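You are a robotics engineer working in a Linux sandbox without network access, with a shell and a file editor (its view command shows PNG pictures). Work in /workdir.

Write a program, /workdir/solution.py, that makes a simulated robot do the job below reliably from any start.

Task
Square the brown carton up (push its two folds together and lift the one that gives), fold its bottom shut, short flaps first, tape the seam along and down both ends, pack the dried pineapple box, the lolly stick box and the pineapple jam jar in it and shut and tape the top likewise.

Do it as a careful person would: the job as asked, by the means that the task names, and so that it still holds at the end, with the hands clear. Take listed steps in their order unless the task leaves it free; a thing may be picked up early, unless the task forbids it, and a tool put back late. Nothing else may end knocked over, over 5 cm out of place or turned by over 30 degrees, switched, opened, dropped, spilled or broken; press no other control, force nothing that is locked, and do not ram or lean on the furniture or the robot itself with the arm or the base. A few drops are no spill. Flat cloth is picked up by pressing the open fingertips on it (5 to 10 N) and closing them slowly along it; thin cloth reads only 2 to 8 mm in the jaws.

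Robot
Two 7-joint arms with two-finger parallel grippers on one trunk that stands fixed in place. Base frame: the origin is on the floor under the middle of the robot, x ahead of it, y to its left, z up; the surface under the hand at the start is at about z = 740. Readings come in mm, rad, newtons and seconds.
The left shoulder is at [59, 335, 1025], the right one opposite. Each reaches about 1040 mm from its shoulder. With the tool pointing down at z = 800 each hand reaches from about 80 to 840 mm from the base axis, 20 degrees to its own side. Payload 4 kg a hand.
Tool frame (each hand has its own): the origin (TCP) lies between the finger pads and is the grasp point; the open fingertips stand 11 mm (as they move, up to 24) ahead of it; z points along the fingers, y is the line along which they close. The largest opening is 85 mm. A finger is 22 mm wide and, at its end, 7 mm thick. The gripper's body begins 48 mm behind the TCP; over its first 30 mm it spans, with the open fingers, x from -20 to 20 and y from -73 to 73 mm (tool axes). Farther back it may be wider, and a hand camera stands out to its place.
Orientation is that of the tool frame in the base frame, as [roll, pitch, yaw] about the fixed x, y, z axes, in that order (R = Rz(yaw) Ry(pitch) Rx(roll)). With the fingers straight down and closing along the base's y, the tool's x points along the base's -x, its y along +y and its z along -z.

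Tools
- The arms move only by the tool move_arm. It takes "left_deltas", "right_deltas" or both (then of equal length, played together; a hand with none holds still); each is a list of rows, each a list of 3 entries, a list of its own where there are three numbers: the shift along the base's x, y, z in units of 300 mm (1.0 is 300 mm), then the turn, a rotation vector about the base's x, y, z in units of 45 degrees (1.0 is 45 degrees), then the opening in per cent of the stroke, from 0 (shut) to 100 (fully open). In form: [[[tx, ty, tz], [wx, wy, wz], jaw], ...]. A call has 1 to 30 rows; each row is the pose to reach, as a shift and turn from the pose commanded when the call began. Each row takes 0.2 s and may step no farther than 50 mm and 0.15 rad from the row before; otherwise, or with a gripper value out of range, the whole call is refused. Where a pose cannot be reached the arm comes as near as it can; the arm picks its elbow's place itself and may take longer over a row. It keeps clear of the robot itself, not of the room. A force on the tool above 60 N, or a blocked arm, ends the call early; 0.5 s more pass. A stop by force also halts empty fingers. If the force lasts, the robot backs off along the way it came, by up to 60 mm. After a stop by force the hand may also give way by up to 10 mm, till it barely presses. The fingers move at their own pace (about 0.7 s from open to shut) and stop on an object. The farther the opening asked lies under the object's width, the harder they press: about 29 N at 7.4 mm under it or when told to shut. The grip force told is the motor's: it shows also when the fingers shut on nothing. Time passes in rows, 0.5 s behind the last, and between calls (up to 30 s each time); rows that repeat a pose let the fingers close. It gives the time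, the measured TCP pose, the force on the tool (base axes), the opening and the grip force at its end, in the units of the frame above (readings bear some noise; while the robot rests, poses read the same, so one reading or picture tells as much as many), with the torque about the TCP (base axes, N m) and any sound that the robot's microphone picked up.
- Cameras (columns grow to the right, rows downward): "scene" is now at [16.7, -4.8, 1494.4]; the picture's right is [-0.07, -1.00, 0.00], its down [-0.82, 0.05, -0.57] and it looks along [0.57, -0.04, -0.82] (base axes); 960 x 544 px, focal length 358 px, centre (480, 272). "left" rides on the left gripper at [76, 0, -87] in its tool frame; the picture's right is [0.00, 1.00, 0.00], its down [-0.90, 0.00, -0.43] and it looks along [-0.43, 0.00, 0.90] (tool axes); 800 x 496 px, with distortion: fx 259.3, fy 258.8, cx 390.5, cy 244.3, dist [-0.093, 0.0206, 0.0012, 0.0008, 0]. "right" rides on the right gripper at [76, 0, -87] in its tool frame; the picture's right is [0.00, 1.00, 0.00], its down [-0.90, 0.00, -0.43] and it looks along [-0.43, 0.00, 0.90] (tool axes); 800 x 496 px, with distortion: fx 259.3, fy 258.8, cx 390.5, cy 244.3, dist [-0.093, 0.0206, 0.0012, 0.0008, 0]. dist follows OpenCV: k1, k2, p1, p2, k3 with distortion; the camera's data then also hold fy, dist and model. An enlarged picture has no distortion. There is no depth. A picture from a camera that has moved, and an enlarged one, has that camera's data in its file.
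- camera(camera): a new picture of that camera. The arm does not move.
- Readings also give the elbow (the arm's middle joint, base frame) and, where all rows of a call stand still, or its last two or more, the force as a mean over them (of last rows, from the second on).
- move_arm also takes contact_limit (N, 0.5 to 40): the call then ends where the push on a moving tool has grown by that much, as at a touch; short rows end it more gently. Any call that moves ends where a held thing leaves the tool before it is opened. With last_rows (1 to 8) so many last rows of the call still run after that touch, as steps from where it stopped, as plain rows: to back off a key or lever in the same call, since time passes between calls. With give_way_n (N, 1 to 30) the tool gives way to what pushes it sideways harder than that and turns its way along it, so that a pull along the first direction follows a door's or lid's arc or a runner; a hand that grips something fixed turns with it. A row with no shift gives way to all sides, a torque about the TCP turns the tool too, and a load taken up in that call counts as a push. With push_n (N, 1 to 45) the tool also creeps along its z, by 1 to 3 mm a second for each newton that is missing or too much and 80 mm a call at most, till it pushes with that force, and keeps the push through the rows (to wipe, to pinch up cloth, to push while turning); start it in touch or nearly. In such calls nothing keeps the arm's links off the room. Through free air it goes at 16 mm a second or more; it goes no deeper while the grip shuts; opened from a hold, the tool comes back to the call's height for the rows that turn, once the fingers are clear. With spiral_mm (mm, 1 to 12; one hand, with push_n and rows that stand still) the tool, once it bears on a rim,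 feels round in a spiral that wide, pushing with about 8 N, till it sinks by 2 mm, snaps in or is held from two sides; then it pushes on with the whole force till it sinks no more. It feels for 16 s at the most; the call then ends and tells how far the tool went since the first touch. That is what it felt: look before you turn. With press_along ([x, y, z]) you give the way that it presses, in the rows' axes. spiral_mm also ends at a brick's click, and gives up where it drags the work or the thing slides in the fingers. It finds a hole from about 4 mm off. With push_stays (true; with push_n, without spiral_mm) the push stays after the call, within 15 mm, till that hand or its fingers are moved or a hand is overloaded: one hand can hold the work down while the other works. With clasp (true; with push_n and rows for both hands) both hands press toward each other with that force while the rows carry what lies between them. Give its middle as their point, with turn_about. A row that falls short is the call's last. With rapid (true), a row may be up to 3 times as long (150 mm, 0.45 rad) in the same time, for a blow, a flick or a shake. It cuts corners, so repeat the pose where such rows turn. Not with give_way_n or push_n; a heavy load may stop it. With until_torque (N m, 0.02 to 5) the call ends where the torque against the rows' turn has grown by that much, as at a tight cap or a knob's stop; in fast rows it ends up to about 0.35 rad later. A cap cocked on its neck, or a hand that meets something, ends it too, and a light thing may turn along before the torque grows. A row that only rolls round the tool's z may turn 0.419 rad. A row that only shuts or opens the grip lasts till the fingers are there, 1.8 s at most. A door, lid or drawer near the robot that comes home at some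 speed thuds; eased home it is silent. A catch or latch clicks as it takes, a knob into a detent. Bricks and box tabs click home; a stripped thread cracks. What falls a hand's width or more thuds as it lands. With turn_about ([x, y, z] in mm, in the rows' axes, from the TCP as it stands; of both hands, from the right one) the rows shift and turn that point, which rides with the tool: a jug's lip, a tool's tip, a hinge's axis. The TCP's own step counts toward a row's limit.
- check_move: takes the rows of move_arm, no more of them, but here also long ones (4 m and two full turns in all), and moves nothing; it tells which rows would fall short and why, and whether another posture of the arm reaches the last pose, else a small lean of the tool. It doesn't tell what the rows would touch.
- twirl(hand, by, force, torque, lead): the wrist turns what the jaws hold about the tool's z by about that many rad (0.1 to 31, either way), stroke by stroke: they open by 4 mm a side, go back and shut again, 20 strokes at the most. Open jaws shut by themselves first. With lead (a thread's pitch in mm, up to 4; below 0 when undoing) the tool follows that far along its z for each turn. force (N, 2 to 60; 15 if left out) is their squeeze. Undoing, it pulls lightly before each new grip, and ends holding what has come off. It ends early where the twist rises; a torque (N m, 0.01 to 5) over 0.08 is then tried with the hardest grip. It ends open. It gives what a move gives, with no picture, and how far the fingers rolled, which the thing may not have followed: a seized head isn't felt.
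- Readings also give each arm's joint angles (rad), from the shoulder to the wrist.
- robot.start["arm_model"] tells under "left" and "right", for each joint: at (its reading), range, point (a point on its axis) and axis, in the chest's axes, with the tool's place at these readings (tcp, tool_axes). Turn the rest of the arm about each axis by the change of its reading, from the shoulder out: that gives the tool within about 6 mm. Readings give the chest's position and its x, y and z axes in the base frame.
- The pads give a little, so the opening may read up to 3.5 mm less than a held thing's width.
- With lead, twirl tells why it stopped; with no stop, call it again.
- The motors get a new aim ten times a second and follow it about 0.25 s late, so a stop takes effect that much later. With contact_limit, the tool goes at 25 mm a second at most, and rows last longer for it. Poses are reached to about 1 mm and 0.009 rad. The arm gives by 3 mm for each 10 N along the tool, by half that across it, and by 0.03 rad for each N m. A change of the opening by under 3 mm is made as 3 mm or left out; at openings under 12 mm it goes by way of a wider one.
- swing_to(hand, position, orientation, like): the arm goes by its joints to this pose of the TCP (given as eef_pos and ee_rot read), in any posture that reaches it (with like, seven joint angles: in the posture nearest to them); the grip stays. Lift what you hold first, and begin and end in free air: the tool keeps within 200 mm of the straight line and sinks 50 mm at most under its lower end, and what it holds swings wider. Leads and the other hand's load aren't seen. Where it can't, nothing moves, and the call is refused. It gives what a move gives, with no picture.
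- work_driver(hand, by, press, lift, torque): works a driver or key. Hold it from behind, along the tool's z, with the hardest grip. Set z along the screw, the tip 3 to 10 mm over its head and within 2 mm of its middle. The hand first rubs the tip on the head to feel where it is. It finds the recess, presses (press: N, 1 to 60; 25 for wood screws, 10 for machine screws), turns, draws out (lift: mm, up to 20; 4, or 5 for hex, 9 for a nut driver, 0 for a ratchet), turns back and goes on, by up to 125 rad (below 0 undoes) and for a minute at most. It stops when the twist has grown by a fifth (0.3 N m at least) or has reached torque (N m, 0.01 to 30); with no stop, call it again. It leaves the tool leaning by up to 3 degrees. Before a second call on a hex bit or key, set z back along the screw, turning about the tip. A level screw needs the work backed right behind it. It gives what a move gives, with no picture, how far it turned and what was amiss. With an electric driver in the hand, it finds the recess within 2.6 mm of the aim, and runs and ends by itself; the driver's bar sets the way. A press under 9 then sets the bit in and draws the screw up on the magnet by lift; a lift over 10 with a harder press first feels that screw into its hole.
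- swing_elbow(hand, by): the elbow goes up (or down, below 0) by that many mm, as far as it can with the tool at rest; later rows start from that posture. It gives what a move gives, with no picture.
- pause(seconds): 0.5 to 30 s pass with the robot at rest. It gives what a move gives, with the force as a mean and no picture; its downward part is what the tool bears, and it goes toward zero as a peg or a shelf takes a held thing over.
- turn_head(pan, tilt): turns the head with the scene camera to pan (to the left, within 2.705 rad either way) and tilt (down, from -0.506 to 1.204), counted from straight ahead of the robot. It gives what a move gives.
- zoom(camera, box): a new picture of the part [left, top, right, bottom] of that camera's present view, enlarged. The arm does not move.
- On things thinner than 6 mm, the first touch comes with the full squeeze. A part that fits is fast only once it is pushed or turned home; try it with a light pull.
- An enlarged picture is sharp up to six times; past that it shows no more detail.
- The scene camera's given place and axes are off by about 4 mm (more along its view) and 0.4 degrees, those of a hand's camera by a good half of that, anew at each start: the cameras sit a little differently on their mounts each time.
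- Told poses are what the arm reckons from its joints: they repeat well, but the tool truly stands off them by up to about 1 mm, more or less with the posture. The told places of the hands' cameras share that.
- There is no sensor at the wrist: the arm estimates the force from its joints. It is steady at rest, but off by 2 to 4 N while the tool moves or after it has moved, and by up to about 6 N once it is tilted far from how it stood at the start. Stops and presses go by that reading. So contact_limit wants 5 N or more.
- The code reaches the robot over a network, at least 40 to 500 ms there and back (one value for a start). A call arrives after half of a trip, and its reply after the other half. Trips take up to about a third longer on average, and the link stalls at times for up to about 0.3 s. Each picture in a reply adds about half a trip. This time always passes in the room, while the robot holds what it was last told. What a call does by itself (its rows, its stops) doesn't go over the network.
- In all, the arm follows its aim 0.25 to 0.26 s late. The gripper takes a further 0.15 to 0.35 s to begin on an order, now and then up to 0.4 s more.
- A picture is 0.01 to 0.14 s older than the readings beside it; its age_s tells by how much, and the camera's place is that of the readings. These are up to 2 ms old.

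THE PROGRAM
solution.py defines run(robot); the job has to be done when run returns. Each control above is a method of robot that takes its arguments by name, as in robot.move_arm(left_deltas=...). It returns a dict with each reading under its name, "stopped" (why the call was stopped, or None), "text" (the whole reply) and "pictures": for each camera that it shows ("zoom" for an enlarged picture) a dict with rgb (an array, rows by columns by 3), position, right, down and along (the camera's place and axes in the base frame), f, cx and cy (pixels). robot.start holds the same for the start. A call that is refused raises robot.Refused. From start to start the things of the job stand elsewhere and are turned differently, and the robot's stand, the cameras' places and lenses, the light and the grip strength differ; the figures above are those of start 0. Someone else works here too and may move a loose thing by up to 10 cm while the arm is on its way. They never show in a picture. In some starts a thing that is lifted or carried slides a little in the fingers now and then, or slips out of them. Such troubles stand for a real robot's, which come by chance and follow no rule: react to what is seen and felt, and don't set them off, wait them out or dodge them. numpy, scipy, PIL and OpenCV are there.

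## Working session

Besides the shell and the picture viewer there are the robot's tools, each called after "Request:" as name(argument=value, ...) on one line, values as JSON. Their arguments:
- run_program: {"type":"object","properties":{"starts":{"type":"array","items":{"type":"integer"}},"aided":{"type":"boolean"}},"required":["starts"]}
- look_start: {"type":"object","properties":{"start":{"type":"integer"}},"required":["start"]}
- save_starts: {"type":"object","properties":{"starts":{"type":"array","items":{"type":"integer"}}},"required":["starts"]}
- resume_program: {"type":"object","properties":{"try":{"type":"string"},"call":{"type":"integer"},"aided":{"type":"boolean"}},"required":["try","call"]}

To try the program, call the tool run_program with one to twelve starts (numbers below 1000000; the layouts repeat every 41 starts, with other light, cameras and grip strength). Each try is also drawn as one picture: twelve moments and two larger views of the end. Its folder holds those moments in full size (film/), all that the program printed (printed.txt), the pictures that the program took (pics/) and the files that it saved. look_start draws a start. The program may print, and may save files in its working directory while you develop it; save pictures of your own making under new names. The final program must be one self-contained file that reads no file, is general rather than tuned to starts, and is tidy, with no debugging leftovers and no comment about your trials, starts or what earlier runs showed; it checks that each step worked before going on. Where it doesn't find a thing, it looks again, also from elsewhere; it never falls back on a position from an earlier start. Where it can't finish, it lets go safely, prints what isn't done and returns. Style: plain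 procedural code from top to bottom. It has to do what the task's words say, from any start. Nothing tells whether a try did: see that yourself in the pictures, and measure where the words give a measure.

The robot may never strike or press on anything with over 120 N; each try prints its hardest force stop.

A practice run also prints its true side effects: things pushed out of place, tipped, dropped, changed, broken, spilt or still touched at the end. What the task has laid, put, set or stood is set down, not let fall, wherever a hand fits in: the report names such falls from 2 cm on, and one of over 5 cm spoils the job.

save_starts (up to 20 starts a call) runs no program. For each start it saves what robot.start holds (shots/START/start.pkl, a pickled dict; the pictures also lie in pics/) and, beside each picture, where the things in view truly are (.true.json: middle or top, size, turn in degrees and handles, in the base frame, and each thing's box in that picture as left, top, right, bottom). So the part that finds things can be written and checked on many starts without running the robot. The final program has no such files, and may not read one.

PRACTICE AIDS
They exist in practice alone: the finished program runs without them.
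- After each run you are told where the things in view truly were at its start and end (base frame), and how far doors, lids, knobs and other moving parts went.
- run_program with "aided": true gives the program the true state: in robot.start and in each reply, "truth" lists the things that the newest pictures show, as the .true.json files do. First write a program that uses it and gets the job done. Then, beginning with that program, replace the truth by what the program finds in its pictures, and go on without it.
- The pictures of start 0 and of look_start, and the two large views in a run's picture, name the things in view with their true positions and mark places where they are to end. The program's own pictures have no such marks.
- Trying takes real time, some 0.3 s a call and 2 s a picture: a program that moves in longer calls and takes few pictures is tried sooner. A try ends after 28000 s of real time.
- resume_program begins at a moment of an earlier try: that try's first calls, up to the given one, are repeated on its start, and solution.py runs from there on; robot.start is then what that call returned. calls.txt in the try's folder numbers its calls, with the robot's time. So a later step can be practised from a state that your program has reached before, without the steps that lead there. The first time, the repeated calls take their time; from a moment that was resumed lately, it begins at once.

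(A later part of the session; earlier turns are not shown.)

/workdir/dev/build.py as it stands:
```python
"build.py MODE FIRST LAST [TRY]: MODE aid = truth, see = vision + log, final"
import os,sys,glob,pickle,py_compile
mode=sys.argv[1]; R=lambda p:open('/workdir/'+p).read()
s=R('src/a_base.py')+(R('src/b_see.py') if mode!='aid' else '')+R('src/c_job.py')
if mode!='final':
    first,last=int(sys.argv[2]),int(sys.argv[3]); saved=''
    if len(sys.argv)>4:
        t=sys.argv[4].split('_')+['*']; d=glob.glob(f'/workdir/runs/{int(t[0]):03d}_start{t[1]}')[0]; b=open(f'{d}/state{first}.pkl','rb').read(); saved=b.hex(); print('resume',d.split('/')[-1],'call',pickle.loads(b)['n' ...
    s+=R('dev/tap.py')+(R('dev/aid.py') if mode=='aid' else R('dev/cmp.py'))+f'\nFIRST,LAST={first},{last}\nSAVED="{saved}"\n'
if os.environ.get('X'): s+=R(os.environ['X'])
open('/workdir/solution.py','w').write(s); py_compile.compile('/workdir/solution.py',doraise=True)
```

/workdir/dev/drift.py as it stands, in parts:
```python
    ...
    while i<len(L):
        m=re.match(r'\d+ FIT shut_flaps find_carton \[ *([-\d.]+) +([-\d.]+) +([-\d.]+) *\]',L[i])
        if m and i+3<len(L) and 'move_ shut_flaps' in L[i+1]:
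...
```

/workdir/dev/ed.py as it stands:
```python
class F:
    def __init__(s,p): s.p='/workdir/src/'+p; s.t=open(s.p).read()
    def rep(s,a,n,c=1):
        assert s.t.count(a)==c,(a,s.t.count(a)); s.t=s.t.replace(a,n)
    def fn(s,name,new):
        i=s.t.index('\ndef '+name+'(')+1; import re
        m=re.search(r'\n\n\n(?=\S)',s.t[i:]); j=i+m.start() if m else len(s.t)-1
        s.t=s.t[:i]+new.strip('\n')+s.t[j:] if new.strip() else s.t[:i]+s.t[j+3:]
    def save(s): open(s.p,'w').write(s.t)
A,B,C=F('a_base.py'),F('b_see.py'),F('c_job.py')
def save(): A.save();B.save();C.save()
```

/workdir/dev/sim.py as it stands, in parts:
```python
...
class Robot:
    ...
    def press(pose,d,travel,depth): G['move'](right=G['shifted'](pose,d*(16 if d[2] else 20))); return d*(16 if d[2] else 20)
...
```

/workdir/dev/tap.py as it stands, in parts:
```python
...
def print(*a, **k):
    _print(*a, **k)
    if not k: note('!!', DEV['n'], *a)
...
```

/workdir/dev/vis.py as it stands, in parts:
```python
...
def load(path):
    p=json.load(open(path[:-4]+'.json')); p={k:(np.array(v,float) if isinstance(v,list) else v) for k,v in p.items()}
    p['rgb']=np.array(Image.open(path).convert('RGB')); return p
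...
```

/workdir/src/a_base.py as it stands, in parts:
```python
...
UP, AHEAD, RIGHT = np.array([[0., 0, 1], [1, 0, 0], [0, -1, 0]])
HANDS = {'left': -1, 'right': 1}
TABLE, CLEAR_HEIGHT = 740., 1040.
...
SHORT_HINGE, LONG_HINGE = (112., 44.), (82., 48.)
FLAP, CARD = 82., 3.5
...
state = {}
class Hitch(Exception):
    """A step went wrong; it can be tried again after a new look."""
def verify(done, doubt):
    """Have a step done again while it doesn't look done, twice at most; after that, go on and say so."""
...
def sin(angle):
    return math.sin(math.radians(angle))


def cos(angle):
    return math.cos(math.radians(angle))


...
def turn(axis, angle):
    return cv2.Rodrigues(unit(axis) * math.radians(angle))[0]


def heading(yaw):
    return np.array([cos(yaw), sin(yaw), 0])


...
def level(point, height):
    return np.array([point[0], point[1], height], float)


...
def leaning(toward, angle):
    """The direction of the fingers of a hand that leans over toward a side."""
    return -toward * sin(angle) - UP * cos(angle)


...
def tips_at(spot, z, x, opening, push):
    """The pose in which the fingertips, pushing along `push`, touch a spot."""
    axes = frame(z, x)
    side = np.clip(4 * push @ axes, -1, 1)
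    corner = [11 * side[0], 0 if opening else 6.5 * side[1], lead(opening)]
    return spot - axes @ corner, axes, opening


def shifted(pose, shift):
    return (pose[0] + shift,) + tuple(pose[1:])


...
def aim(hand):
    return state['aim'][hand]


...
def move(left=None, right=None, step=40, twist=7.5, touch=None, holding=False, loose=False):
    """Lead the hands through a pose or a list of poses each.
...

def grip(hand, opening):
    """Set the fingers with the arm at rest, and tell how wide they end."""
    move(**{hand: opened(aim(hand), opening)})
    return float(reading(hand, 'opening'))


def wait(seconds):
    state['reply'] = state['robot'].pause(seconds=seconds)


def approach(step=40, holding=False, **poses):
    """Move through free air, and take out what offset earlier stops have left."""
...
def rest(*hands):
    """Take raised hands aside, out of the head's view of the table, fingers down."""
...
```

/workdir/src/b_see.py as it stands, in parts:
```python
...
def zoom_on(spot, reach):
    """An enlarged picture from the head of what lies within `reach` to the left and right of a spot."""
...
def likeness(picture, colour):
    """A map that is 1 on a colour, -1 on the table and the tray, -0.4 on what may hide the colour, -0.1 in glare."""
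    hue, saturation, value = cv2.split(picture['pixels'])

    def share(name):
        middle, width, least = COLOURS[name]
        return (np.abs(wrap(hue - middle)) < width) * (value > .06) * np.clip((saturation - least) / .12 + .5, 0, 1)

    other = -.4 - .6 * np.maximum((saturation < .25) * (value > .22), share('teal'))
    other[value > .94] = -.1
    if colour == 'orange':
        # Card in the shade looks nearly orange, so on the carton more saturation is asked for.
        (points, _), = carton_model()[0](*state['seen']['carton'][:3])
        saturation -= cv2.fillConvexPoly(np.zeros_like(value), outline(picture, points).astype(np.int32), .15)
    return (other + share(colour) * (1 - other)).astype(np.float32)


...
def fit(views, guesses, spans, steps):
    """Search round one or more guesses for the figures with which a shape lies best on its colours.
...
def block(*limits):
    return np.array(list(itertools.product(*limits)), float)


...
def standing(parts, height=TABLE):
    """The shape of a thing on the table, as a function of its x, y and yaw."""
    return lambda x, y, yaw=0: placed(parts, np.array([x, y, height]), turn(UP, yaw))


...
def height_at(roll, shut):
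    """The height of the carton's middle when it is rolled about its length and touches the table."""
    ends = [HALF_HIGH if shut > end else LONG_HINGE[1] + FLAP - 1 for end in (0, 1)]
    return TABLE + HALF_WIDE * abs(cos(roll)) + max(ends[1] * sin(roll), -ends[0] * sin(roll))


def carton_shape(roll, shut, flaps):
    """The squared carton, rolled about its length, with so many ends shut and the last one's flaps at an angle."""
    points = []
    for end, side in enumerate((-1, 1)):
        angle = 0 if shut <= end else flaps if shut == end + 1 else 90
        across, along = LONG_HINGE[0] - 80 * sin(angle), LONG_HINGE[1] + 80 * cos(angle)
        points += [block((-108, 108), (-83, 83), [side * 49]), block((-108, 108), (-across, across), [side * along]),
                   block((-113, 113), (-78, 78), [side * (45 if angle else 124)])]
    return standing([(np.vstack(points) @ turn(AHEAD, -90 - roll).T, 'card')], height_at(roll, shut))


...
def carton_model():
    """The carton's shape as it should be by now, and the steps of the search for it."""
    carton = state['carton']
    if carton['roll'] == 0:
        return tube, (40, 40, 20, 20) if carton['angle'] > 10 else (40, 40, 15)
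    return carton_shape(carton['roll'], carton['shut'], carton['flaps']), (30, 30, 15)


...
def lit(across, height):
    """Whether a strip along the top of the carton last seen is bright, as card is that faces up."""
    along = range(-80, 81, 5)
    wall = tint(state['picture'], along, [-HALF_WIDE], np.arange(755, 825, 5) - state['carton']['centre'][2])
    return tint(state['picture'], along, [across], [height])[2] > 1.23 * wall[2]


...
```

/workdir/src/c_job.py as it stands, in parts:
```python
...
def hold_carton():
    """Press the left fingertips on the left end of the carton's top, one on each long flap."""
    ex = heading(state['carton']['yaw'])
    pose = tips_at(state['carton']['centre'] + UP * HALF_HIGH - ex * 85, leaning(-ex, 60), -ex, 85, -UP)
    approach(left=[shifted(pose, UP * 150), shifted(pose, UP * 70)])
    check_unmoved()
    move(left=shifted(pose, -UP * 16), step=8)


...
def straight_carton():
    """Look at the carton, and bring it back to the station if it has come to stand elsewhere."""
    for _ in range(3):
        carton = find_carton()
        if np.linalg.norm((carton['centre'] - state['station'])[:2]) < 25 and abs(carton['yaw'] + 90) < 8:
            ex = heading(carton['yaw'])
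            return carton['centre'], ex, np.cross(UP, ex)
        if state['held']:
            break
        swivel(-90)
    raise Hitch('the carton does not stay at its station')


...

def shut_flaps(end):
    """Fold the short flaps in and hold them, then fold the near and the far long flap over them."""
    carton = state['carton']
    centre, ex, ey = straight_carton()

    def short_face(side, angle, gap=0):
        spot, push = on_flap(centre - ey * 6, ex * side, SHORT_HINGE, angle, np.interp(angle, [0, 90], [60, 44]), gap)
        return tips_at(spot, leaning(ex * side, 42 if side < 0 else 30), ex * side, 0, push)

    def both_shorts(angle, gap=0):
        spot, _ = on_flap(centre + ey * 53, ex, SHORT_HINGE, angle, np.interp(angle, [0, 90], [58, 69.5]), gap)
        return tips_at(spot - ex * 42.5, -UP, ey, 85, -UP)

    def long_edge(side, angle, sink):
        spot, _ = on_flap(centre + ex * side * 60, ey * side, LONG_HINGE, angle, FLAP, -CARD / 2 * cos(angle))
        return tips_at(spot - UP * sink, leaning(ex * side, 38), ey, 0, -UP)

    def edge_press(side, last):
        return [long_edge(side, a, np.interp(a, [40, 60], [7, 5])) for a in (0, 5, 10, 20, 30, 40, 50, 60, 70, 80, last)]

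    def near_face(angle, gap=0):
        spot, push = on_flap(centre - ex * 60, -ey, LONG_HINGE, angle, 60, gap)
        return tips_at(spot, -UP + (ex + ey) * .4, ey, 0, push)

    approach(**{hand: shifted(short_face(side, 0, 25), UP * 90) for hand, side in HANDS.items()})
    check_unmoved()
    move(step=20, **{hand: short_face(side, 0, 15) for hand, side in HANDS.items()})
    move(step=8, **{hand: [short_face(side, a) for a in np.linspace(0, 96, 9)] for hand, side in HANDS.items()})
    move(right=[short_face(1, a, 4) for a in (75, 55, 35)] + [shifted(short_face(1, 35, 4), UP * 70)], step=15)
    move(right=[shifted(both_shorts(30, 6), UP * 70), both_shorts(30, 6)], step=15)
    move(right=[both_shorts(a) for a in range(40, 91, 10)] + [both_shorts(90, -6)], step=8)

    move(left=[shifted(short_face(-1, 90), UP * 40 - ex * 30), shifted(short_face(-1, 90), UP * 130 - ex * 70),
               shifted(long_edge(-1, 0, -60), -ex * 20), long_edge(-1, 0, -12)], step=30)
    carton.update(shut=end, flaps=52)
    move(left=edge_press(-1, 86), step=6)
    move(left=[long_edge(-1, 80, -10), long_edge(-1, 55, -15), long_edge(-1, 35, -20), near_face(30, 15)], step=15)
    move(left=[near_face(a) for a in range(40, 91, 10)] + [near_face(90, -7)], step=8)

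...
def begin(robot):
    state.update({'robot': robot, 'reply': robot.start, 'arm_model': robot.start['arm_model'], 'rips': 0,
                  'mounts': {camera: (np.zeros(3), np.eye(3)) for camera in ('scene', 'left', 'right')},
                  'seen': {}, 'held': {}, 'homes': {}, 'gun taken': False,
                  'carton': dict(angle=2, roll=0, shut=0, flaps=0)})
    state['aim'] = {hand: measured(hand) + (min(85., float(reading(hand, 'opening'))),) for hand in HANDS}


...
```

```bash
cd /workdir && python3 - <<'E'
exec(open('dev/ed.py').read())
A.rep('''def grip(hand, opening):''','''def press(step, **ways):
    """Move against something that ought to give."""
    if move(step=step, touch=35, **ways):
        raise Hitch('a hand met something that does not give')


def grip(hand, opening):''')
B.fn('carton_shape','''
def carton_shape(roll, shut, flaps, upright):
    """The squared carton, rolled about its length, with so many ends shut and the last one's flaps at an angle.

    `upright` lists the long flaps of that end which still stand: -1 is the near one and 1 the far one.
    """
    points = []
    for end, side in enumerate((-1, 1)):
        angle = 0 if shut <= end else flaps if shut == end + 1 else 90
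        across, along = LONG_HINGE[0] - 80 * sin(angle), LONG_HINGE[1] + 80 * cos(angle)
        points += [block((-108, 108), (-83, 83), [side * 49]), block((-108, 108), (-across, across), [side * along]),
                   block((-113, 113), (-78, 78), [side * (45 if angle else 124)])]
    parts = [np.vstack(points) @ turn(AHEAD, -90 - roll).T]
    parts += [block((-108, 108), (side * 80, side * 83), (0, LONG_HINGE[1] + 80)) for side in upright]
    return standing([(points, 'card') for points in parts], height_at(roll, shut))
''')
B.rep("""    return carton_shape(carton['roll'], carton['shut'], carton['flaps']), (30, 30, 15)""",
"""    return carton_shape(carton['roll'], carton['shut'], carton['flaps'], carton['upright']), (30, 30, 15)""")
B.rep("""        (points, _), = carton_model()[0](*state['seen']['carton'][:3])
""","""        points, _ = carton_model()[0](*state['seen']['carton'][:3])[0]
""")
B.fn('check_unmoved','''
def check_unmoved(limit=11):
    """With the hands at the carton or on their way, make sure that it still is where it was seen; gives its figures."""
    shape, steps = carton_model()
    before = state['seen']['carton']
    state['picture'] = zoom_on(level(before, TABLE + 60), 450)
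    view = state['picture'], lambda x, y, yaw: shape(x, y, yaw, *before[3:])
    figures, quality = fit([view], before[:3], (90, 90, 15), (30, 30, 15))
    if quality > .5 and np.linalg.norm((figures - before[:3]) * [1, 1, 1.5]) > limit:
        raise Hitch('the carton has been moved')
    return figures if quality > .5 else before


def follow_carton(**changes):
    """Note how far the carton has crept under the fingers."""
    carton = state['carton']
    carton.update(changes)
    figures = state['seen']['carton'] = check_unmoved(25)
    carton.update(centre=level(figures, carton['centre'][2]), yaw=figures[2])


def carton_frame():
    ex = heading(state['carton']['yaw'])
    return state['carton']['centre'], ex, np.cross(UP, ex)
''')
C.rep("""            ex = heading(carton['yaw'])
            return carton['centre'], ex, np.cross(UP, ex)
""","""            return carton_frame()
""")
C.fn('on_flap','''
def on_flap(aside, out, hinge, angle, reach, gap=0):
    """A spot on the outer face of a flap that is folded in by an angle, and the way into that face."""
    along, normal = UP * cos(angle) - out * sin(angle), out * cos(angle) + UP * sin(angle)
    foot = state['carton']['centre'] + aside + out * hinge[0] + UP * hinge[1]
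    return foot + along * reach + normal * (CARD / 2 + gap), -normal


def short_face(side, angle, gap=0):
    """The pose for a fingertip on the left (-1) or the right (1) short flap."""
    _, ex, ey = carton_frame()
    spot, push = on_flap(-ey * 6, ex * side, SHORT_HINGE, angle, np.interp(angle, [0, 90], [60, 44]), gap)
    return tips_at(spot, leaning(ex * side, 42 if side < 0 else 30), ex * side, 0, push)


def both_shorts(angle, gap=0):
    """The pose in which the open right hand folds the right short flap and comes to lie on both."""
    _, ex, ey = carton_frame()
    spot, _ = on_flap(ey * 53, ex, SHORT_HINGE, angle, np.interp(angle, [0, 90], [58, 69.5]), gap)
    return tips_at(spot - ex * 42.5, -UP, ey, 85, -UP)


def long_edge(side, angle, sink):
    """The pose for a fingertip on the edge of the near (-1) or the far (1) long flap."""
    _, ex, ey = carton_frame()
    spot, _ = on_flap(ex * side * 60, ey * side, LONG_HINGE, angle, FLAP, -CARD / 2 * cos(angle))
    return tips_at(spot - UP * sink, leaning(ex * side, 38), ey, 0, -UP)


def edge_press(side, last):
    """The way along which a fingertip draws a long flap down by its edge."""
    return [long_edge(side, 0, -12)] + [long_edge(side, angle, np.interp(angle, [40, 60], [7, 5]))
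                                        for angle in (0, 5, *range(10, 81, 10), last)]


def near_face(angle, gap=0):
    """The pose for a fingertip on the near long flap."""
    _, ex, ey = carton_frame()
    spot, push = on_flap(-ex * 60, -ey, LONG_HINGE, angle, 60, gap)
    return tips_at(spot, -UP + (ex + ey) * .4, ey, 0, push)


def fold_short_flaps(end):
    """Fold both short flaps in, and leave the right hand on them."""
    approach(**{hand: shifted(short_face(side, 0, 25), UP * 90) for hand, side in HANDS.items()})
    check_unmoved()
    move(step=20, **{hand: short_face(side, 0, 15) for hand, side in HANDS.items()})
    press(8, **{hand: [short_face(side, a) for a in np.linspace(0, 96, 9)] for hand, side in HANDS.items()})
    move(right=[short_face(1, a, 4) for a in (75, 55, 35)] + [shifted(short_face(1, 35, 4), UP * 70)], step=15)
    move(right=shifted(both_shorts(30, 6), UP * 70), step=15)
    follow_carton(shut=end, flaps=90, upright=[-1, 1])
    press(8, right=[shifted(both_shorts(30, 6), UP * 60), both_shorts(30, 6)]
          + [both_shorts(a) for a in range(40, 91, 10)] + [both_shorts(90, -6)])
    pose, ex = short_face(-1, 90), carton_frame()[1]
    move(left=[shifted(pose, UP * 40 - ex * 30), shifted(pose, UP * 130 - ex * 70)], step=30)
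''')
C.fn('shut_flaps','''
def shut_flaps(end):
    """Fold the short flaps in, then those long ones that still stand, and hold them till their creases have set."""
    carton = state['carton']
    ex = straight_carton()[1]
    if carton['shut'] < end or len(carton['upright']) == 2:
        fold_short_flaps(end)
    if -1 in carton['upright']:
        approach(left=shifted(long_edge(-1, 0, -60), -ex * 20), step=30)
        follow_carton()
        press(6, left=edge_press(-1, 86))
        carton['upright'].remove(-1)
        move(left=[long_edge(-1, 80, -10), long_edge(-1, 55, -15), long_edge(-1, 35, -20), near_face(30, 15)], step=15)
    else:
        approach(left=[shifted(near_face(30, 15), UP * 80), near_face(30, 15)], step=25)
    press(8, left=[near_face(a) for a in range(40, 91, 10)] + [near_face(90, -7)])
    away = None
    if 1 in carton['upright']:
        move(right=[shifted(aim('right'), UP * 135), long_edge(1, 0, -50)], step=30)
        follow_carton(flaps=90)
        press(6, right=edge_press(1, 90))
        away = [long_edge(1, a, -8) for a in (85, 65, 45)] + [long_edge(1, 45, -120)]
    carton.update(flaps=52, upright=[])
    wait(10)
    move([near_face(a, 5) for a in (80, 60, 40)] + [shifted(near_face(40, 5), UP * 120)], away, step=15)
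    rest(*HANDS)
    follow_carton()
    carton['upright'] = [side for side in (-1, 1) if not lit(46 * side, 76)]
    verify(not carton['upright'], 'the long flaps are not folded in')
    carton['upright'] = []
''')
C.rep("'carton': dict(angle=2, roll=0, shut=0, flaps=0)})","'carton': dict(angle=2, roll=0, shut=0, flaps=0, upright=[])})")
save()
E
grep -n "state\['picture'\]" src/*.py | cut -c1-150
cat > dev/xmiss.py <<'E'

# ---- deliberate miss of a long flap's edge on the first attempt
def edge_press(side, last, _f=edge_press):
    way = _f(side, last)
    key = int(abs(state['robot'].start['left_eef_pos'][0]) * 10) % 6
    plan = [{}, {1: -16}, {-1: 16}, {1: 16}, {-1: -16}, {1: -16, -1: 16}][key]
    if state['attempt'] == 0 and side in plan:
        print('MISS', side, plan[side]); way = [shifted(p, carton_frame()[2] * plan[side]) for p in way]
    return way
E
python3 - <<'E'
import pickle
for s in range(41):
    d=pickle.load(open(f'/workdir/shots/{s}/start.pkl','rb')); print(s,int(abs(d['left_eef_pos'][0])*10)%6,end='; ')
E
python3 dev/build.py see 0 4
```

```text
src/b_see.py:273:            state['seen'][name], state['picture'] = figures, picture
src/b_see.py:287:    spot += (state['picture']['position'] - spot) * .1
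src/b_see.py:289:    pictures.append(state['picture'])
src/b_see.py:394:    state['picture'] = zoom_on(level(before, TABLE + 60), 450)
src/b_see.py:395:    view = state['picture'], lambda x, y, yaw: shape(x, y, yaw, *before[3:])
src/b_see.py:425:    wall = tint(state['picture'], along, [-HALF_WIDE], np.arange(755, 825, 5) - state['carton']['centre'][2])
src/b_see.py:426:    return tint(state['picture'], along, [across], [height])[2] > 1.23 * wall[2]
src/c_job.py:352:    if seam_taped([state['picture']], (-55, 55), HALF_WIDE) if roll == 180 else lit(35, LONG_HINGE[1] + FLAP):
src/c_job.py:533:    verify(seam_taped([side, state['picture']], (-18, 18, 55, 90)), 'the seam is not taped')
src/c_job.py:545:    if not seam_taped([state['picture']], [-70]) and seam_taped([state['picture']], [70]):
0 4; 1 1; 2 3; 3 2; 4 0; 5 2; 6 3; 7 0; 8 0; 9 2; 10 0; 11 1; 12 4; 13 0; 14 0; 15 4; 16 3; 17 1; 18 5; 19 4; 20 5; 21 2; 22 0; 23 3; 24 3; 25 1; 26 2; 27 4; 28 5; 29 1; 30 5; 31 0; 32 1; 33 5; 34 1; 35 5; 36 1; 37 4; 38 4; 39 5; 40 3; 
```

```bash
cd /workdir && X=dev/xmiss.py python3 dev/build.py see 0 4
```

```text
(no output)
```

Request:
run_program(starts=[133,148,126,125,123,141], aided=true)

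```text
start 133: the program ran to its end; ended at 284 s after 97 calls; force stops 0; side effects: none; picture: runs/067_start133/film.png
truly, at the start (base frame, mm): brown carton middle [450.0, -170.0, 742.0], turned -69.0 degrees; dried pineapple box middle [418.0, 131.0, 764.0], turned -46.0 degrees; brown carton inside top [410.0, -185.0, 823.0], turned -69.0 degrees; lolly stick box middle [357.0, 72.0, 759.0], turned -46.0 degrees; pineapple jam jar middle [475.0, 187.0, 774.0], turned -46.0 degrees; brown carton back wall middle [507.0, -319.0, 751.0], turned to 178.0 degrees (shut 90.0, open 0.0); brown carton back top flap middle [590.0, -288.0, 751.0], turned to -0.1 degrees (shut 90.0, open 0.0); brown carton back bottom flap middle [424.0, -351.0, 751.0], turned to 0.0 degrees (shut 90.0, open 0.0); carton leaflet middle [759.0, -313.0, 873.0], turned -89.0 degrees; teal goods tray middle [414.0, 128.0, 745.0], turned -46.0 degrees; brown carton front top flap middle [533.0, -138.0, 742.0], turned to -0.0 degrees (shut 90.0, open 0.0); brown carton left wall middle [439.0, -142.0, 748.0], turned to 2.0 degrees (shut 90.0, open 0.0); brown carton left top flap middle [518.0, -112.0, 748.0], turned to 0.0 degrees (shut 90.0, open 0.0); brown carton front bottom flap middle [367.0, -202.0, 742.0], turned to -0.0 degrees (shut 90.0, open 0.0); brown carton left bottom flap middle [360.0, -173.0, 748.0], turned to 0.0 degrees (shut 90.0, open 0.0); red tape gun middle [406.0, -589.0, 769.0], turned 10.0 degrees
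truly, at the end (base frame, mm): brown carton middle [379.0, -212.0, 869.0], turned -90.0 degrees; dried pineapple box middle [418.0, 131.0, 764.0], turned -46.0 degrees; brown carton inside top [460.0, -212.0, 911.0], turned -90.0 degrees; lolly stick box middle [357.0, 72.0, 759.0], turned -46.0 degrees; pineapple jam jar middle [475.0, 187.0, 774.0], turned -46.0 degrees; brown carton right bottom flap middle [462.0, -286.0, 914.0], turned to 88.7 degrees (shut 90.0, open 0.0); brown carton right wall middle [461.0, -327.0, 869.0], turned to 87.9 degrees (shut 90.0, open 0.0); brown carton front bottom flap middle [411.0, -212.0, 942.0], turned to 52.7 degrees (shut 90.0, open 0.0); brown carton back bottom flap middle [510.0, -217.0, 942.0], turned to 52.4 degrees (shut 90.0, open 0.0); brown carton right top flap middle [461.0, -327.0, 784.0], turned to -0.0 degrees (shut 90.0, open 0.0); brown carton back wall middle [542.0, -217.0, 869.0], turned to 92.1 degrees (shut 90.0, open 0.0); brown carton left bottom flap middle [459.0, -144.0, 914.0], turned to 88.7 degrees (shut 90.0, open 0.0); red tape gun middle [406.0, -589.0, 769.0], turned 10.0 degrees; brown carton front top flap middle [379.0, -212.0, 780.0], turned to 0.0 degrees (shut 90.0, open 0.0); brown carton back top flap middle [541.0, -217.0, 780.0], turned to 2.0 degrees (shut 90.0, open 0.0); brown carton left wall middle [460.0, -103.0, 869.0], turned to 87.9 degrees (shut 90.0, open 0.0)
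truly, parts that move: brown carton back wall turns from 90 (shut) to 0 (open) degrees: 178 at the start, 50 to 178 on the way, 92.1 at the end; brown carton back top flap turns from 90 (shut) to 0 (open) degrees: -0.1 at the start, -1.1 to 4.5 on the way, 2 at the end; brown carton back bottom flap turns from 90 (shut) to 0 (open) degrees: 0 at the start, -0.7 to 90.2 on the way, 52.4 at the end; brown carton front top flap turns from 90 (shut) to 0 (open) degrees: -0 at the start, -1.8 to 0.2 on the way, 0 at the end; brown carton left wall turns from 90 (shut) to 0 (open) degrees: 2 at the start, 2 to 130 on the way, 87.9 at the end; brown carton left top flap turns from 90 (shut) to 0 (open) degrees: 0 at the start, 0 to 0 on the way, 0 at the end; brown carton front bottom flap turns from 90 (shut) to 0 (open) degrees: -0 at the start, -0.6 to 90.3 on the way, 52.7 at the end; brown carton left bottom flap turns from 90 (shut) to 0 (open) degrees: 0 at the start, 0 to 93.1 on the way, 88.7 at the end
MISS 1 -16
While trying to fold the bottom shut: the long flaps are not folded in
== end 97 283.6 C[ 460.5 -214.5  869. ] y-90 t90 p88 bb52 fb53 lb89 rb89

start 148: the program ran to its end; ended at 232 s after 93 calls; force stops 0; side effects: none; picture: runs/067_start148/film.png
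truly, at the start (base frame, mm): brown carton middle [415.0, -173.0, 742.0], turned -120.0 degrees; dried pineapple box middle [519.0, 184.0, 764.0], turned -144.0 degrees; brown carton inside top [378.0, -152.0, 823.0], turned -120.0 degrees; lolly stick box middle [469.0, 253.0, 759.0], turned -144.0 degrees; pineapple jam jar middle [566.0, 119.0, 774.0], turned -144.0 degrees; teal goods tray middle [516.0, 188.0, 745.0], turned -144.0 degrees; brown carton left wall middle [430.0, -146.0, 748.0], turned to 2.0 degrees (shut 90.0, open 0.0); brown carton left top flap middle [504.0, -188.0, 748.0], turned to 0.0 degrees (shut 90.0, open 0.0); brown carton front top flap middle [492.0, -217.0, 742.0], turned to 0.0 degrees (shut 90.0, open 0.0); brown carton left bottom flap middle [356.0, -104.0, 748.0], turned to 0.0 degrees (shut 90.0, open 0.0); brown carton front bottom flap middle [338.0, -129.0, 742.0], turned to 0.0 degrees (shut 90.0, open 0.0); brown carton back wall middle [336.0, -312.0, 751.0], turned to 178.0 degrees (shut 90.0, open 0.0); brown carton back top flap middle [413.0, -356.0, 751.0], turned to 0.0 degrees (shut 90.0, open 0.0); brown carton back bottom flap middle [259.0, -268.0, 751.0], turned to 0.0 degrees (shut 90.0, open 0.0); carton leaflet middle [769.0, -257.0, 873.0], turned -94.0 degrees
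truly, at the end (base frame, mm): brown carton middle [353.0, -203.0, 869.0], turned -89.0 degrees; dried pineapple box middle [519.0, 184.0, 764.0], turned -144.0 degrees; brown carton inside top [435.0, -201.0, 911.0], turned -89.0 degrees; lolly stick box middle [469.0, 253.0, 759.0], turned -144.0 degrees; pineapple jam jar middle [566.0, 119.0, 774.0], turned -144.0 degrees; brown carton right bottom flap middle [438.0, -275.0, 914.0], turned to 88.8 degrees (shut 90.0, open 0.0); brown carton right wall middle [437.0, -316.0, 869.0], turned to 87.9 degrees (shut 90.0, open 0.0); brown carton back bottom flap middle [484.0, -206.0, 942.0], turned to 52.5 degrees (shut 90.0, open 0.0); brown carton front bottom flap middle [385.0, -202.0, 942.0], turned to 52.7 degrees (shut 90.0, open 0.0); brown carton right top flap middle [437.0, -316.0, 784.0], turned to -0.0 degrees (shut 90.0, open 0.0); brown carton back wall middle [517.0, -205.0, 869.0], turned to 92.1 degrees (shut 90.0, open 0.0); brown carton left bottom flap middle [432.0, -133.0, 914.0], turned to 88.8 degrees (shut 90.0, open 0.0); red tape gun middle [500.0, -599.0, 769.0], turned 0.0 degrees; brown carton back top flap middle [516.0, -205.0, 780.0], turned to 1.6 degrees (shut 90.0, open 0.0); brown carton front top flap middle [353.0, -203.0, 780.0], turned to 0.1 degrees (shut 90.0, open 0.0); brown carton left wall middle [433.0, -92.0, 869.0], turned to 87.9 degrees (shut 90.0, open 0.0)
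truly, parts that move: brown carton left wall turns from 90 (shut) to 0 (open) degrees: 2 at the start, 2 to 130.7 on the way, 87.9 at the end; brown carton left top flap turns from 90 (shut) to 0 (open) degrees: 0 at the start, 0 to 0 on the way, 0 at the end; brown carton front top flap turns from 90 (shut) to 0 (open) degrees: 0 at the start, -1.4 to 1.2 on the way, 0.1 at the end; brown carton left bottom flap turns from 90 (shut) to 0 (open) degrees: 0 at the start, 0 to 94.3 on the way, 88.8 at the end; brown carton front bottom flap turns from 90 (shut) to 0 (open) degrees: 0 at the start, 0 to 90.4 on the way, 52.7 at the end; brown carton back wall turns from 90 (shut) to 0 (open) degrees: 178 at the start, 49.3 to 178 on the way, 92.1 at the end; brown carton back top flap turns from 90 (shut) to 0 (open) degrees: 0 at the start, 0 to 3.2 on the way, 1.6 at the end; brown carton back bottom flap turns from 90 (shut) to 0 (open) degrees: 0 at the start, 0 to 90.3 on the way, 52.5 at the end
== end 93 232.2 C[ 435. -204.  869.] y-89 t90 p88 bb52 fb53 lb89 rb89

start 126: the program ran to its end; ended at 242 s after 93 calls; force stops 0; side effects: none; picture: runs/067_start126/film.png
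truly, at the start (base frame, mm): brown carton middle [450.0, -184.0, 742.0], turned -100.0 degrees; dried pineapple box middle [583.0, 154.0, 764.0], turned 82.0 degrees; brown carton inside top [408.0, -177.0, 823.0], turned -100.0 degrees; lolly stick box middle [667.0, 143.0, 759.0], turned 82.0 degrees; pineapple jam jar middle [504.0, 164.0, 774.0], turned 82.0 degrees; brown carton back wall middle [423.0, -341.0, 751.0], turned to 178.0 degrees (shut 90.0, open 0.0); brown carton back top flap middle [510.0, -356.0, 751.0], turned to 0.0 degrees (shut 90.0, open 0.0); brown carton back bottom flap middle [335.0, -326.0, 751.0], turned to 0.0 degrees (shut 90.0, open 0.0); brown carton front top flap middle [537.0, -199.0, 742.0], turned to 0.0 degrees (shut 90.0, open 0.0); brown carton left wall middle [455.0, -154.0, 748.0], turned to 2.0 degrees (shut 90.0, open 0.0); brown carton left top flap middle [538.0, -168.0, 748.0], turned to 0.0 degrees (shut 90.0, open 0.0); brown carton front bottom flap middle [362.0, -169.0, 742.0], turned to 0.0 degrees (shut 90.0, open 0.0); brown carton left bottom flap middle [371.0, -140.0, 748.0], turned to 0.0 degrees (shut 90.0, open 0.0); teal goods tray middle [588.0, 153.0, 745.0], turned 82.0 degrees; red tape gun middle [477.0, -572.0, 769.0], turned -1.0 degrees; carton leaflet middle [815.0, -261.0, 873.0], turned -94.0 degrees
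truly, at the end (base frame, mm): brown carton middle [354.0, -197.0, 869.0], turned -90.0 degrees; dried pineapple box middle [583.0, 154.0, 764.0], turned 82.0 degrees; brown carton inside top [436.0, -197.0, 911.0], turned -90.0 degrees; lolly stick box middle [667.0, 143.0, 759.0], turned 82.0 degrees; pineapple jam jar middle [504.0, 164.0, 774.0], turned 82.0 degrees; brown carton right bottom flap middle [436.0, -269.0, 915.0], turned to 87.8 degrees (shut 90.0, open 0.0); brown carton right wall middle [436.0, -310.0, 869.0], turned to 89.3 degrees (shut 90.0, open 0.0); brown carton back bottom flap middle [486.0, -199.0, 942.0], turned to 51.9 degrees (shut 90.0, open 0.0); brown carton front bottom flap middle [386.0, -197.0, 942.0], turned to 52.0 degrees (shut 90.0, open 0.0); brown carton right top flap middle [435.0, -310.0, 784.0], turned to -0.0 degrees (shut 90.0, open 0.0); brown carton back wall middle [518.0, -199.0, 869.0], turned to 90.7 degrees (shut 90.0, open 0.0); brown carton left bottom flap middle [436.0, -127.0, 915.0], turned to 87.8 degrees (shut 90.0, open 0.0); red tape gun middle [496.0, -598.0, 769.0], turned 0.0 degrees; brown carton back top flap middle [516.0, -199.0, 780.0], turned to 2.1 degrees (shut 90.0, open 0.0); brown carton front top flap middle [354.0, -197.0, 780.0], turned to 0.3 degrees (shut 90.0, open 0.0); brown carton left wall middle [436.0, -86.0, 869.0], turned to 89.3 degrees (shut 90.0, open 0.0)
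truly, parts that move: brown carton back wall turns from 90 (shut) to 0 (open) degrees: 178 at the start, 49.2 to 178 on the way, 90.7 at the end; brown carton back top flap turns from 90 (shut) to 0 (open) degrees: 0 at the start, -0.3 to 5.7 on the way, 2.1 at the end; brown carton back bottom flap turns from 90 (shut) to 0 (open) degrees: 0 at the start, 0 to 90.3 on the way, 51.9 at the end; brown carton front top flap turns from 90 (shut) to 0 (open) degrees: 0 at the start, -1.2 to 0.9 on the way, 0.3 at the end; brown carton left wall turns from 90 (shut) to 0 (open) degrees: 2 at the start, 2 to 130.8 on the way, 89.3 at the end; brown carton left top flap turns from 90 (shut) to 0 (open) degrees: 0 at the start, 0 to 0 on the way, -0 at the end; brown carton front bottom flap turns from 90 (shut) to 0 (open) degrees: 0 at the start, 0 to 90.5 on the way, 52 at the end; brown carton left bottom flap turns from 90 (shut) to 0 (open) degrees: 0 at the start, 0 to 94.5 on the way, 87.8 at the end
MISS -1 -16
== end 93 241.4 C[ 436. -198.  869.] y-90 t90 p89 bb52 fb52 lb88 rb88

start 125: the program ran to its end; ended at 217 s after 84 calls; force stops 0; side effects: none; picture: runs/067_start125/film.png
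truly, at the start (base frame, mm): brown carton middle [445.0, -242.0, 742.0], turned -87.0 degrees; dried pineapple box middle [608.0, 119.0, 764.0], turned 161.0 degrees; brown carton inside top [403.0, -245.0, 823.0], turned -87.0 degrees; lolly stick box middle [636.0, 199.0, 759.0], turned 161.0 degrees; pineapple jam jar middle [582.0, 43.0, 774.0], turned 161.0 degrees; brown carton back wall middle [455.0, -402.0, 751.0], turned to 178.0 degrees (shut 90.0, open 0.0); brown carton back bottom flap middle [366.0, -407.0, 751.0], turned to 0.0 degrees (shut 90.0, open 0.0); brown carton left wall middle [443.0, -212.0, 748.0], turned to 2.0 degrees (shut 90.0, open 0.0); brown carton back top flap middle [544.0, -397.0, 751.0], turned to 0.0 degrees (shut 90.0, open 0.0); brown carton front bottom flap middle [357.0, -248.0, 742.0], turned to 0.0 degrees (shut 90.0, open 0.0); brown carton left bottom flap middle [359.0, -217.0, 748.0], turned to 0.0 degrees (shut 90.0, open 0.0); brown carton front top flap middle [534.0, -237.0, 742.0], turned to 0.0 degrees (shut 90.0, open 0.0); brown carton left top flap middle [528.0, -207.0, 748.0], turned to 0.0 degrees (shut 90.0, open 0.0); teal goods tray middle [610.0, 124.0, 745.0], turned 161.0 degrees
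truly, at the end (base frame, mm): brown carton middle [344.0, -209.0, 869.0], turned -90.0 degrees; dried pineapple box middle [608.0, 119.0, 764.0], turned 161.0 degrees; brown carton inside top [425.0, -209.0, 911.0], turned -90.0 degrees; lolly stick box middle [636.0, 199.0, 759.0], turned 161.0 degrees; pineapple jam jar middle [582.0, 43.0, 774.0], turned 161.0 degrees; brown carton right bottom flap middle [427.0, -282.0, 914.0], turned to 88.6 degrees (shut 90.0, open 0.0); brown carton right wall middle [426.0, -323.0, 869.0], turned to 88.2 degrees (shut 90.0, open 0.0); brown carton back bottom flap middle [475.0, -213.0, 942.0], turned to 52.3 degrees (shut 90.0, open 0.0); brown carton front bottom flap middle [376.0, -209.0, 942.0], turned to 52.5 degrees (shut 90.0, open 0.0); brown carton back wall middle [507.0, -213.0, 869.0], turned to 91.8 degrees (shut 90.0, open 0.0); brown carton right top flap middle [425.0, -323.0, 784.0], turned to -0.0 degrees (shut 90.0, open 0.0); brown carton left bottom flap middle [424.0, -140.0, 914.0], turned to 88.6 degrees (shut 90.0, open 0.0); brown carton back top flap middle [507.0, -213.0, 780.0], turned to 0.2 degrees (shut 90.0, open 0.0); red tape gun middle [491.0, -689.0, 769.0], turned 32.0 degrees; brown carton front top flap middle [345.0, -209.0, 780.0], turned to 2.0 degrees (shut 90.0, open 0.0); brown carton left wall middle [425.0, -99.0, 869.0], turned to 88.2 degrees (shut 90.0, open 0.0)
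truly, parts that move: brown carton back wall turns from 90 (shut) to 0 (open) degrees: 178 at the start, 48.9 to 178 on the way, 91.8 at the end; brown carton back bottom flap turns from 90 (shut) to 0 (open) degrees: 0 at the start, 0 to 90.3 on the way, 52.3 at the end; brown carton left wall turns from 90 (shut) to 0 (open) degrees: 2 at the start, 2 to 131.1 on the way, 88.2 at the end; brown carton back top flap turns from 90 (shut) to 0 (open) degrees: 0 at the start, -0.2 to 1.9 on the way, 0.2 at the end; brown carton front bottom flap turns from 90 (shut) to 0 (open) degrees: 0 at the start, 0 to 90.4 on the way, 52.5 at the end; brown carton left bottom flap turns from 90 (shut) to 0 (open) degrees: 0 at the start, 0 to 94.4 on the way, 88.6 at the end; brown carton front top flap turns from 90 (shut) to 0 (open) degrees: 0 at the start, -0.8 to 2 on the way, 2 at the end; brown carton left top flap turns from 90 (shut) to 0 (open) degrees: 0 at the start, 0 to 0 on the way, -0 at the end
MISS 1 16
== end 84 216.4 C[ 425.5 -211.   869. ] y-90 t90 p88 bb52 fb52 lb89 rb89

start 123: the program ran to its end; ended at 424 s after 162 calls; force stops 0; side effects: none; picture: runs/067_start123/film.png
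truly, at the start (base frame, mm): brown carton middle [475.0, -175.0, 742.0], turned -84.0 degrees; dried pineapple box middle [589.0, 125.0, 764.0], turned -166.0 degrees; brown carton inside top [433.0, -179.0, 823.0], turned -84.0 degrees; lolly stick box middle [569.0, 207.0, 759.0], turned -166.0 degrees; pineapple jam jar middle [608.0, 47.0, 774.0], turned -166.0 degrees; teal goods tray middle [588.0, 130.0, 745.0], turned -166.0 degrees; brown carton back wall middle [492.0, -334.0, 751.0], turned to 178.0 degrees (shut 90.0, open 0.0); brown carton left wall middle [472.0, -145.0, 748.0], turned to 2.0 degrees (shut 90.0, open 0.0); brown carton back top flap middle [580.0, -324.0, 751.0], turned to 0.0 degrees (shut 90.0, open 0.0); brown carton back bottom flap middle [404.0, -343.0, 751.0], turned to 0.0 degrees (shut 90.0, open 0.0); brown carton front top flap middle [564.0, -165.0, 742.0], turned to 0.0 degrees (shut 90.0, open 0.0); brown carton left top flap middle [557.0, -136.0, 748.0], turned to 0.0 degrees (shut 90.0, open 0.0); brown carton front bottom flap middle [387.0, -184.0, 742.0], turned to 0.0 degrees (shut 90.0, open 0.0); brown carton left bottom flap middle [388.0, -154.0, 748.0], turned to 0.0 degrees (shut 90.0, open 0.0); red tape gun middle [455.0, -505.0, 769.0], turned -9.0 degrees; carton leaflet middle [815.0, -288.0, 873.0], turned -99.0 degrees
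truly, at the end (base frame, mm): brown carton middle [383.0, -196.0, 869.0], turned -93.0 degrees; dried pineapple box middle [589.0, 125.0, 764.0], turned -166.0 degrees; brown carton inside top [465.0, -201.0, 911.0], turned -93.0 degrees; lolly stick box middle [569.0, 207.0, 759.0], turned -166.0 degrees; pineapple jam jar middle [608.0, 47.0, 774.0], turned -166.0 degrees; brown carton right bottom flap middle [462.0, -273.0, 915.0], turned to 88.1 degrees (shut 90.0, open 0.0); brown carton right wall middle [459.0, -314.0, 869.0], turned to 88.9 degrees (shut 90.0, open 0.0); brown carton front bottom flap middle [415.0, -198.0, 942.0], turned to 52.3 degrees (shut 90.0, open 0.0); brown carton back bottom flap middle [514.0, -206.0, 942.0], turned to 52.0 degrees (shut 90.0, open 0.0); brown carton right top flap middle [459.0, -314.0, 784.0], turned to -0.0 degrees (shut 90.0, open 0.0); brown carton back wall middle [546.0, -208.0, 869.0], turned to 91.1 degrees (shut 90.0, open 0.0); brown carton left bottom flap middle [468.0, -131.0, 915.0], turned to 88.1 degrees (shut 90.0, open 0.0); red tape gun middle [496.0, -603.0, 769.0], turned 0.0 degrees; brown carton front top flap middle [383.0, -196.0, 780.0], turned to 0.2 degrees (shut 90.0, open 0.0); brown carton back top flap middle [545.0, -208.0, 780.0], turned to 2.1 degrees (shut 90.0, open 0.0); brown carton left wall middle [471.0, -90.0, 869.0], turned to 88.9 degrees (shut 90.0, open 0.0)
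truly, parts that move: brown carton back wall turns from 90 (shut) to 0 (open) degrees: 178 at the start, 49.5 to 178 on the way, 91.1 at the end; brown carton left wall turns from 90 (shut) to 0 (open) degrees: 2 at the start, 2 to 130.5 on the way, 88.9 at the end; brown carton back top flap turns from 90 (shut) to 0 (open) degrees: 0 at the start, -4.2 to 5.2 on the way, 2.1 at the end; brown carton back bottom flap turns from 90 (shut) to 0 (open) degrees: 0 at the start, -5.6 to 90.2 on the way, 52 at the end; brown carton front top flap turns from 90 (shut) to 0 (open) degrees: 0 at the start, -2.1 to 11.4 on the way, 0.2 at the end; brown carton left top flap turns from 90 (shut) to 0 (open) degrees: 0 at the start, 0 to 0 on the way, 0 at the end; brown carton front bottom flap turns from 90 (shut) to 0 (open) degrees: 0 at the start, -8.2 to 90.3 on the way, 52.3 at the end; brown carton left bottom flap turns from 90 (shut) to 0 (open) degrees: 0 at the start, 0 to 94.8 on the way, 88.1 at the end
MISS -1 16
While trying to fold the bottom shut: a hand met something that does not give
While trying to fold the bottom shut: the carton has been moved
While trying to fold the bottom shut: the carton has been moved
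While trying to fold the bottom shut: the long flaps are not folded in
== end 162 423.6 C[ 464.5 -202.   869. ] y-93 t90 p89 bb52 fb52 lb88 rb88

start 141: the program ran to its end; ended at 248 s after 93 calls; force stops 0; side effects: none; picture: runs/067_start141/film.png
truly, at the start (base frame, mm): brown carton middle [427.0, -37.0, 742.0], turned -80.0 degrees; dried pineapple box middle [418.0, 262.0, 764.0], turned 159.0 degrees; brown carton inside top [386.0, -44.0, 823.0], turned -80.0 degrees; lolly stick box middle [447.0, 342.0, 759.0], turned 159.0 degrees; pineapple jam jar middle [390.0, 187.0, 774.0], turned 159.0 degrees; brown carton back wall middle [455.0, -194.0, 751.0], turned to 178.0 degrees (shut 90.0, open 0.0); brown carton back bottom flap middle [367.0, -209.0, 751.0], turned to 0.0 degrees (shut 90.0, open 0.0); brown carton back top flap middle [542.0, -179.0, 751.0], turned to 0.0 degrees (shut 90.0, open 0.0); brown carton left wall middle [422.0, -7.0, 748.0], turned to 2.0 degrees (shut 90.0, open 0.0); brown carton front bottom flap middle [340.0, -52.0, 742.0], turned to 0.0 degrees (shut 90.0, open 0.0); brown carton front top flap middle [515.0, -21.0, 742.0], turned to 0.0 degrees (shut 90.0, open 0.0); brown carton left bottom flap middle [339.0, -22.0, 748.0], turned to 0.0 degrees (shut 90.0, open 0.0); brown carton left top flap middle [506.0, 8.0, 748.0], turned to 0.0 degrees (shut 90.0, open 0.0); teal goods tray middle [419.0, 267.0, 745.0], turned 159.0 degrees; carton leaflet middle [765.0, -138.0, 873.0], turned -90.0 degrees
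truly, at the end (base frame, mm): brown carton middle [340.0, -197.0, 869.0], turned -92.0 degrees; dried pineapple box middle [418.0, 262.0, 764.0], turned 159.0 degrees; brown carton inside top [422.0, -199.0, 911.0], turned -92.0 degrees; lolly stick box middle [447.0, 342.0, 759.0], turned 159.0 degrees; pineapple jam jar middle [390.0, 187.0, 774.0], turned 159.0 degrees; brown carton right bottom flap middle [421.0, -273.0, 914.0], turned to 88.7 degrees (shut 90.0, open 0.0); brown carton right wall middle [418.0, -314.0, 869.0], turned to 88.0 degrees (shut 90.0, open 0.0); brown carton back bottom flap middle [471.0, -206.0, 942.0], turned to 52.5 degrees (shut 90.0, open 0.0); brown carton front bottom flap middle [372.0, -198.0, 942.0], turned to 52.7 degrees (shut 90.0, open 0.0); brown carton back wall middle [503.0, -207.0, 869.0], turned to 92.0 degrees (shut 90.0, open 0.0); brown carton right top flap middle [418.0, -314.0, 784.0], turned to -0.0 degrees (shut 90.0, open 0.0); brown carton left bottom flap middle [423.0, -131.0, 914.0], turned to 88.7 degrees (shut 90.0, open 0.0); red tape gun middle [501.0, -599.0, 769.0], turned 0.0 degrees; teal goods tray middle [419.0, 267.0, 745.0], turned 159.0 degrees; brown carton back top flap middle [503.0, -207.0, 780.0], turned to -0.1 degrees (shut 90.0, open 0.0); brown carton front top flap middle [341.0, -197.0, 780.0], turned to 1.4 degrees (shut 90.0, open 0.0)
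truly, parts that move: brown carton back wall turns from 90 (shut) to 0 (open) degrees: 178 at the start, 49.9 to 178 on the way, 92 at the end; brown carton back bottom flap turns from 90 (shut) to 0 (open) degrees: 0 at the start, -1.5 to 90.3 on the way, 52.5 at the end; brown carton back top flap turns from 90 (shut) to 0 (open) degrees: 0 at the start, -0.6 to 1.6 on the way, -0.1 at the end; brown carton left wall turns from 90 (shut) to 0 (open) degrees: 2 at the start, 2 to 130.1 on the way, 88 at the end; brown carton front bottom flap turns from 90 (shut) to 0 (open) degrees: 0 at the start, -1 to 90.4 on the way, 52.7 at the end; brown carton front top flap turns from 90 (shut) to 0 (open) degrees: 0 at the start, -0.7 to 1.4 on the way, 1.4 at the end; brown carton left bottom flap turns from 90 (shut) to 0 (open) degrees: 0 at the start, 0 to 94.8 on the way, 88.7 at the end; brown carton left top flap turns from 90 (shut) to 0 (open) degrees: 0 at the start, 0 to 0 on the way, -0 at the end
MISS 1 16
== end 93 247.3 C[ 421.5 -202.   869. ] y-92 t90 p88 bb52 fb53 lb89 rb89
```

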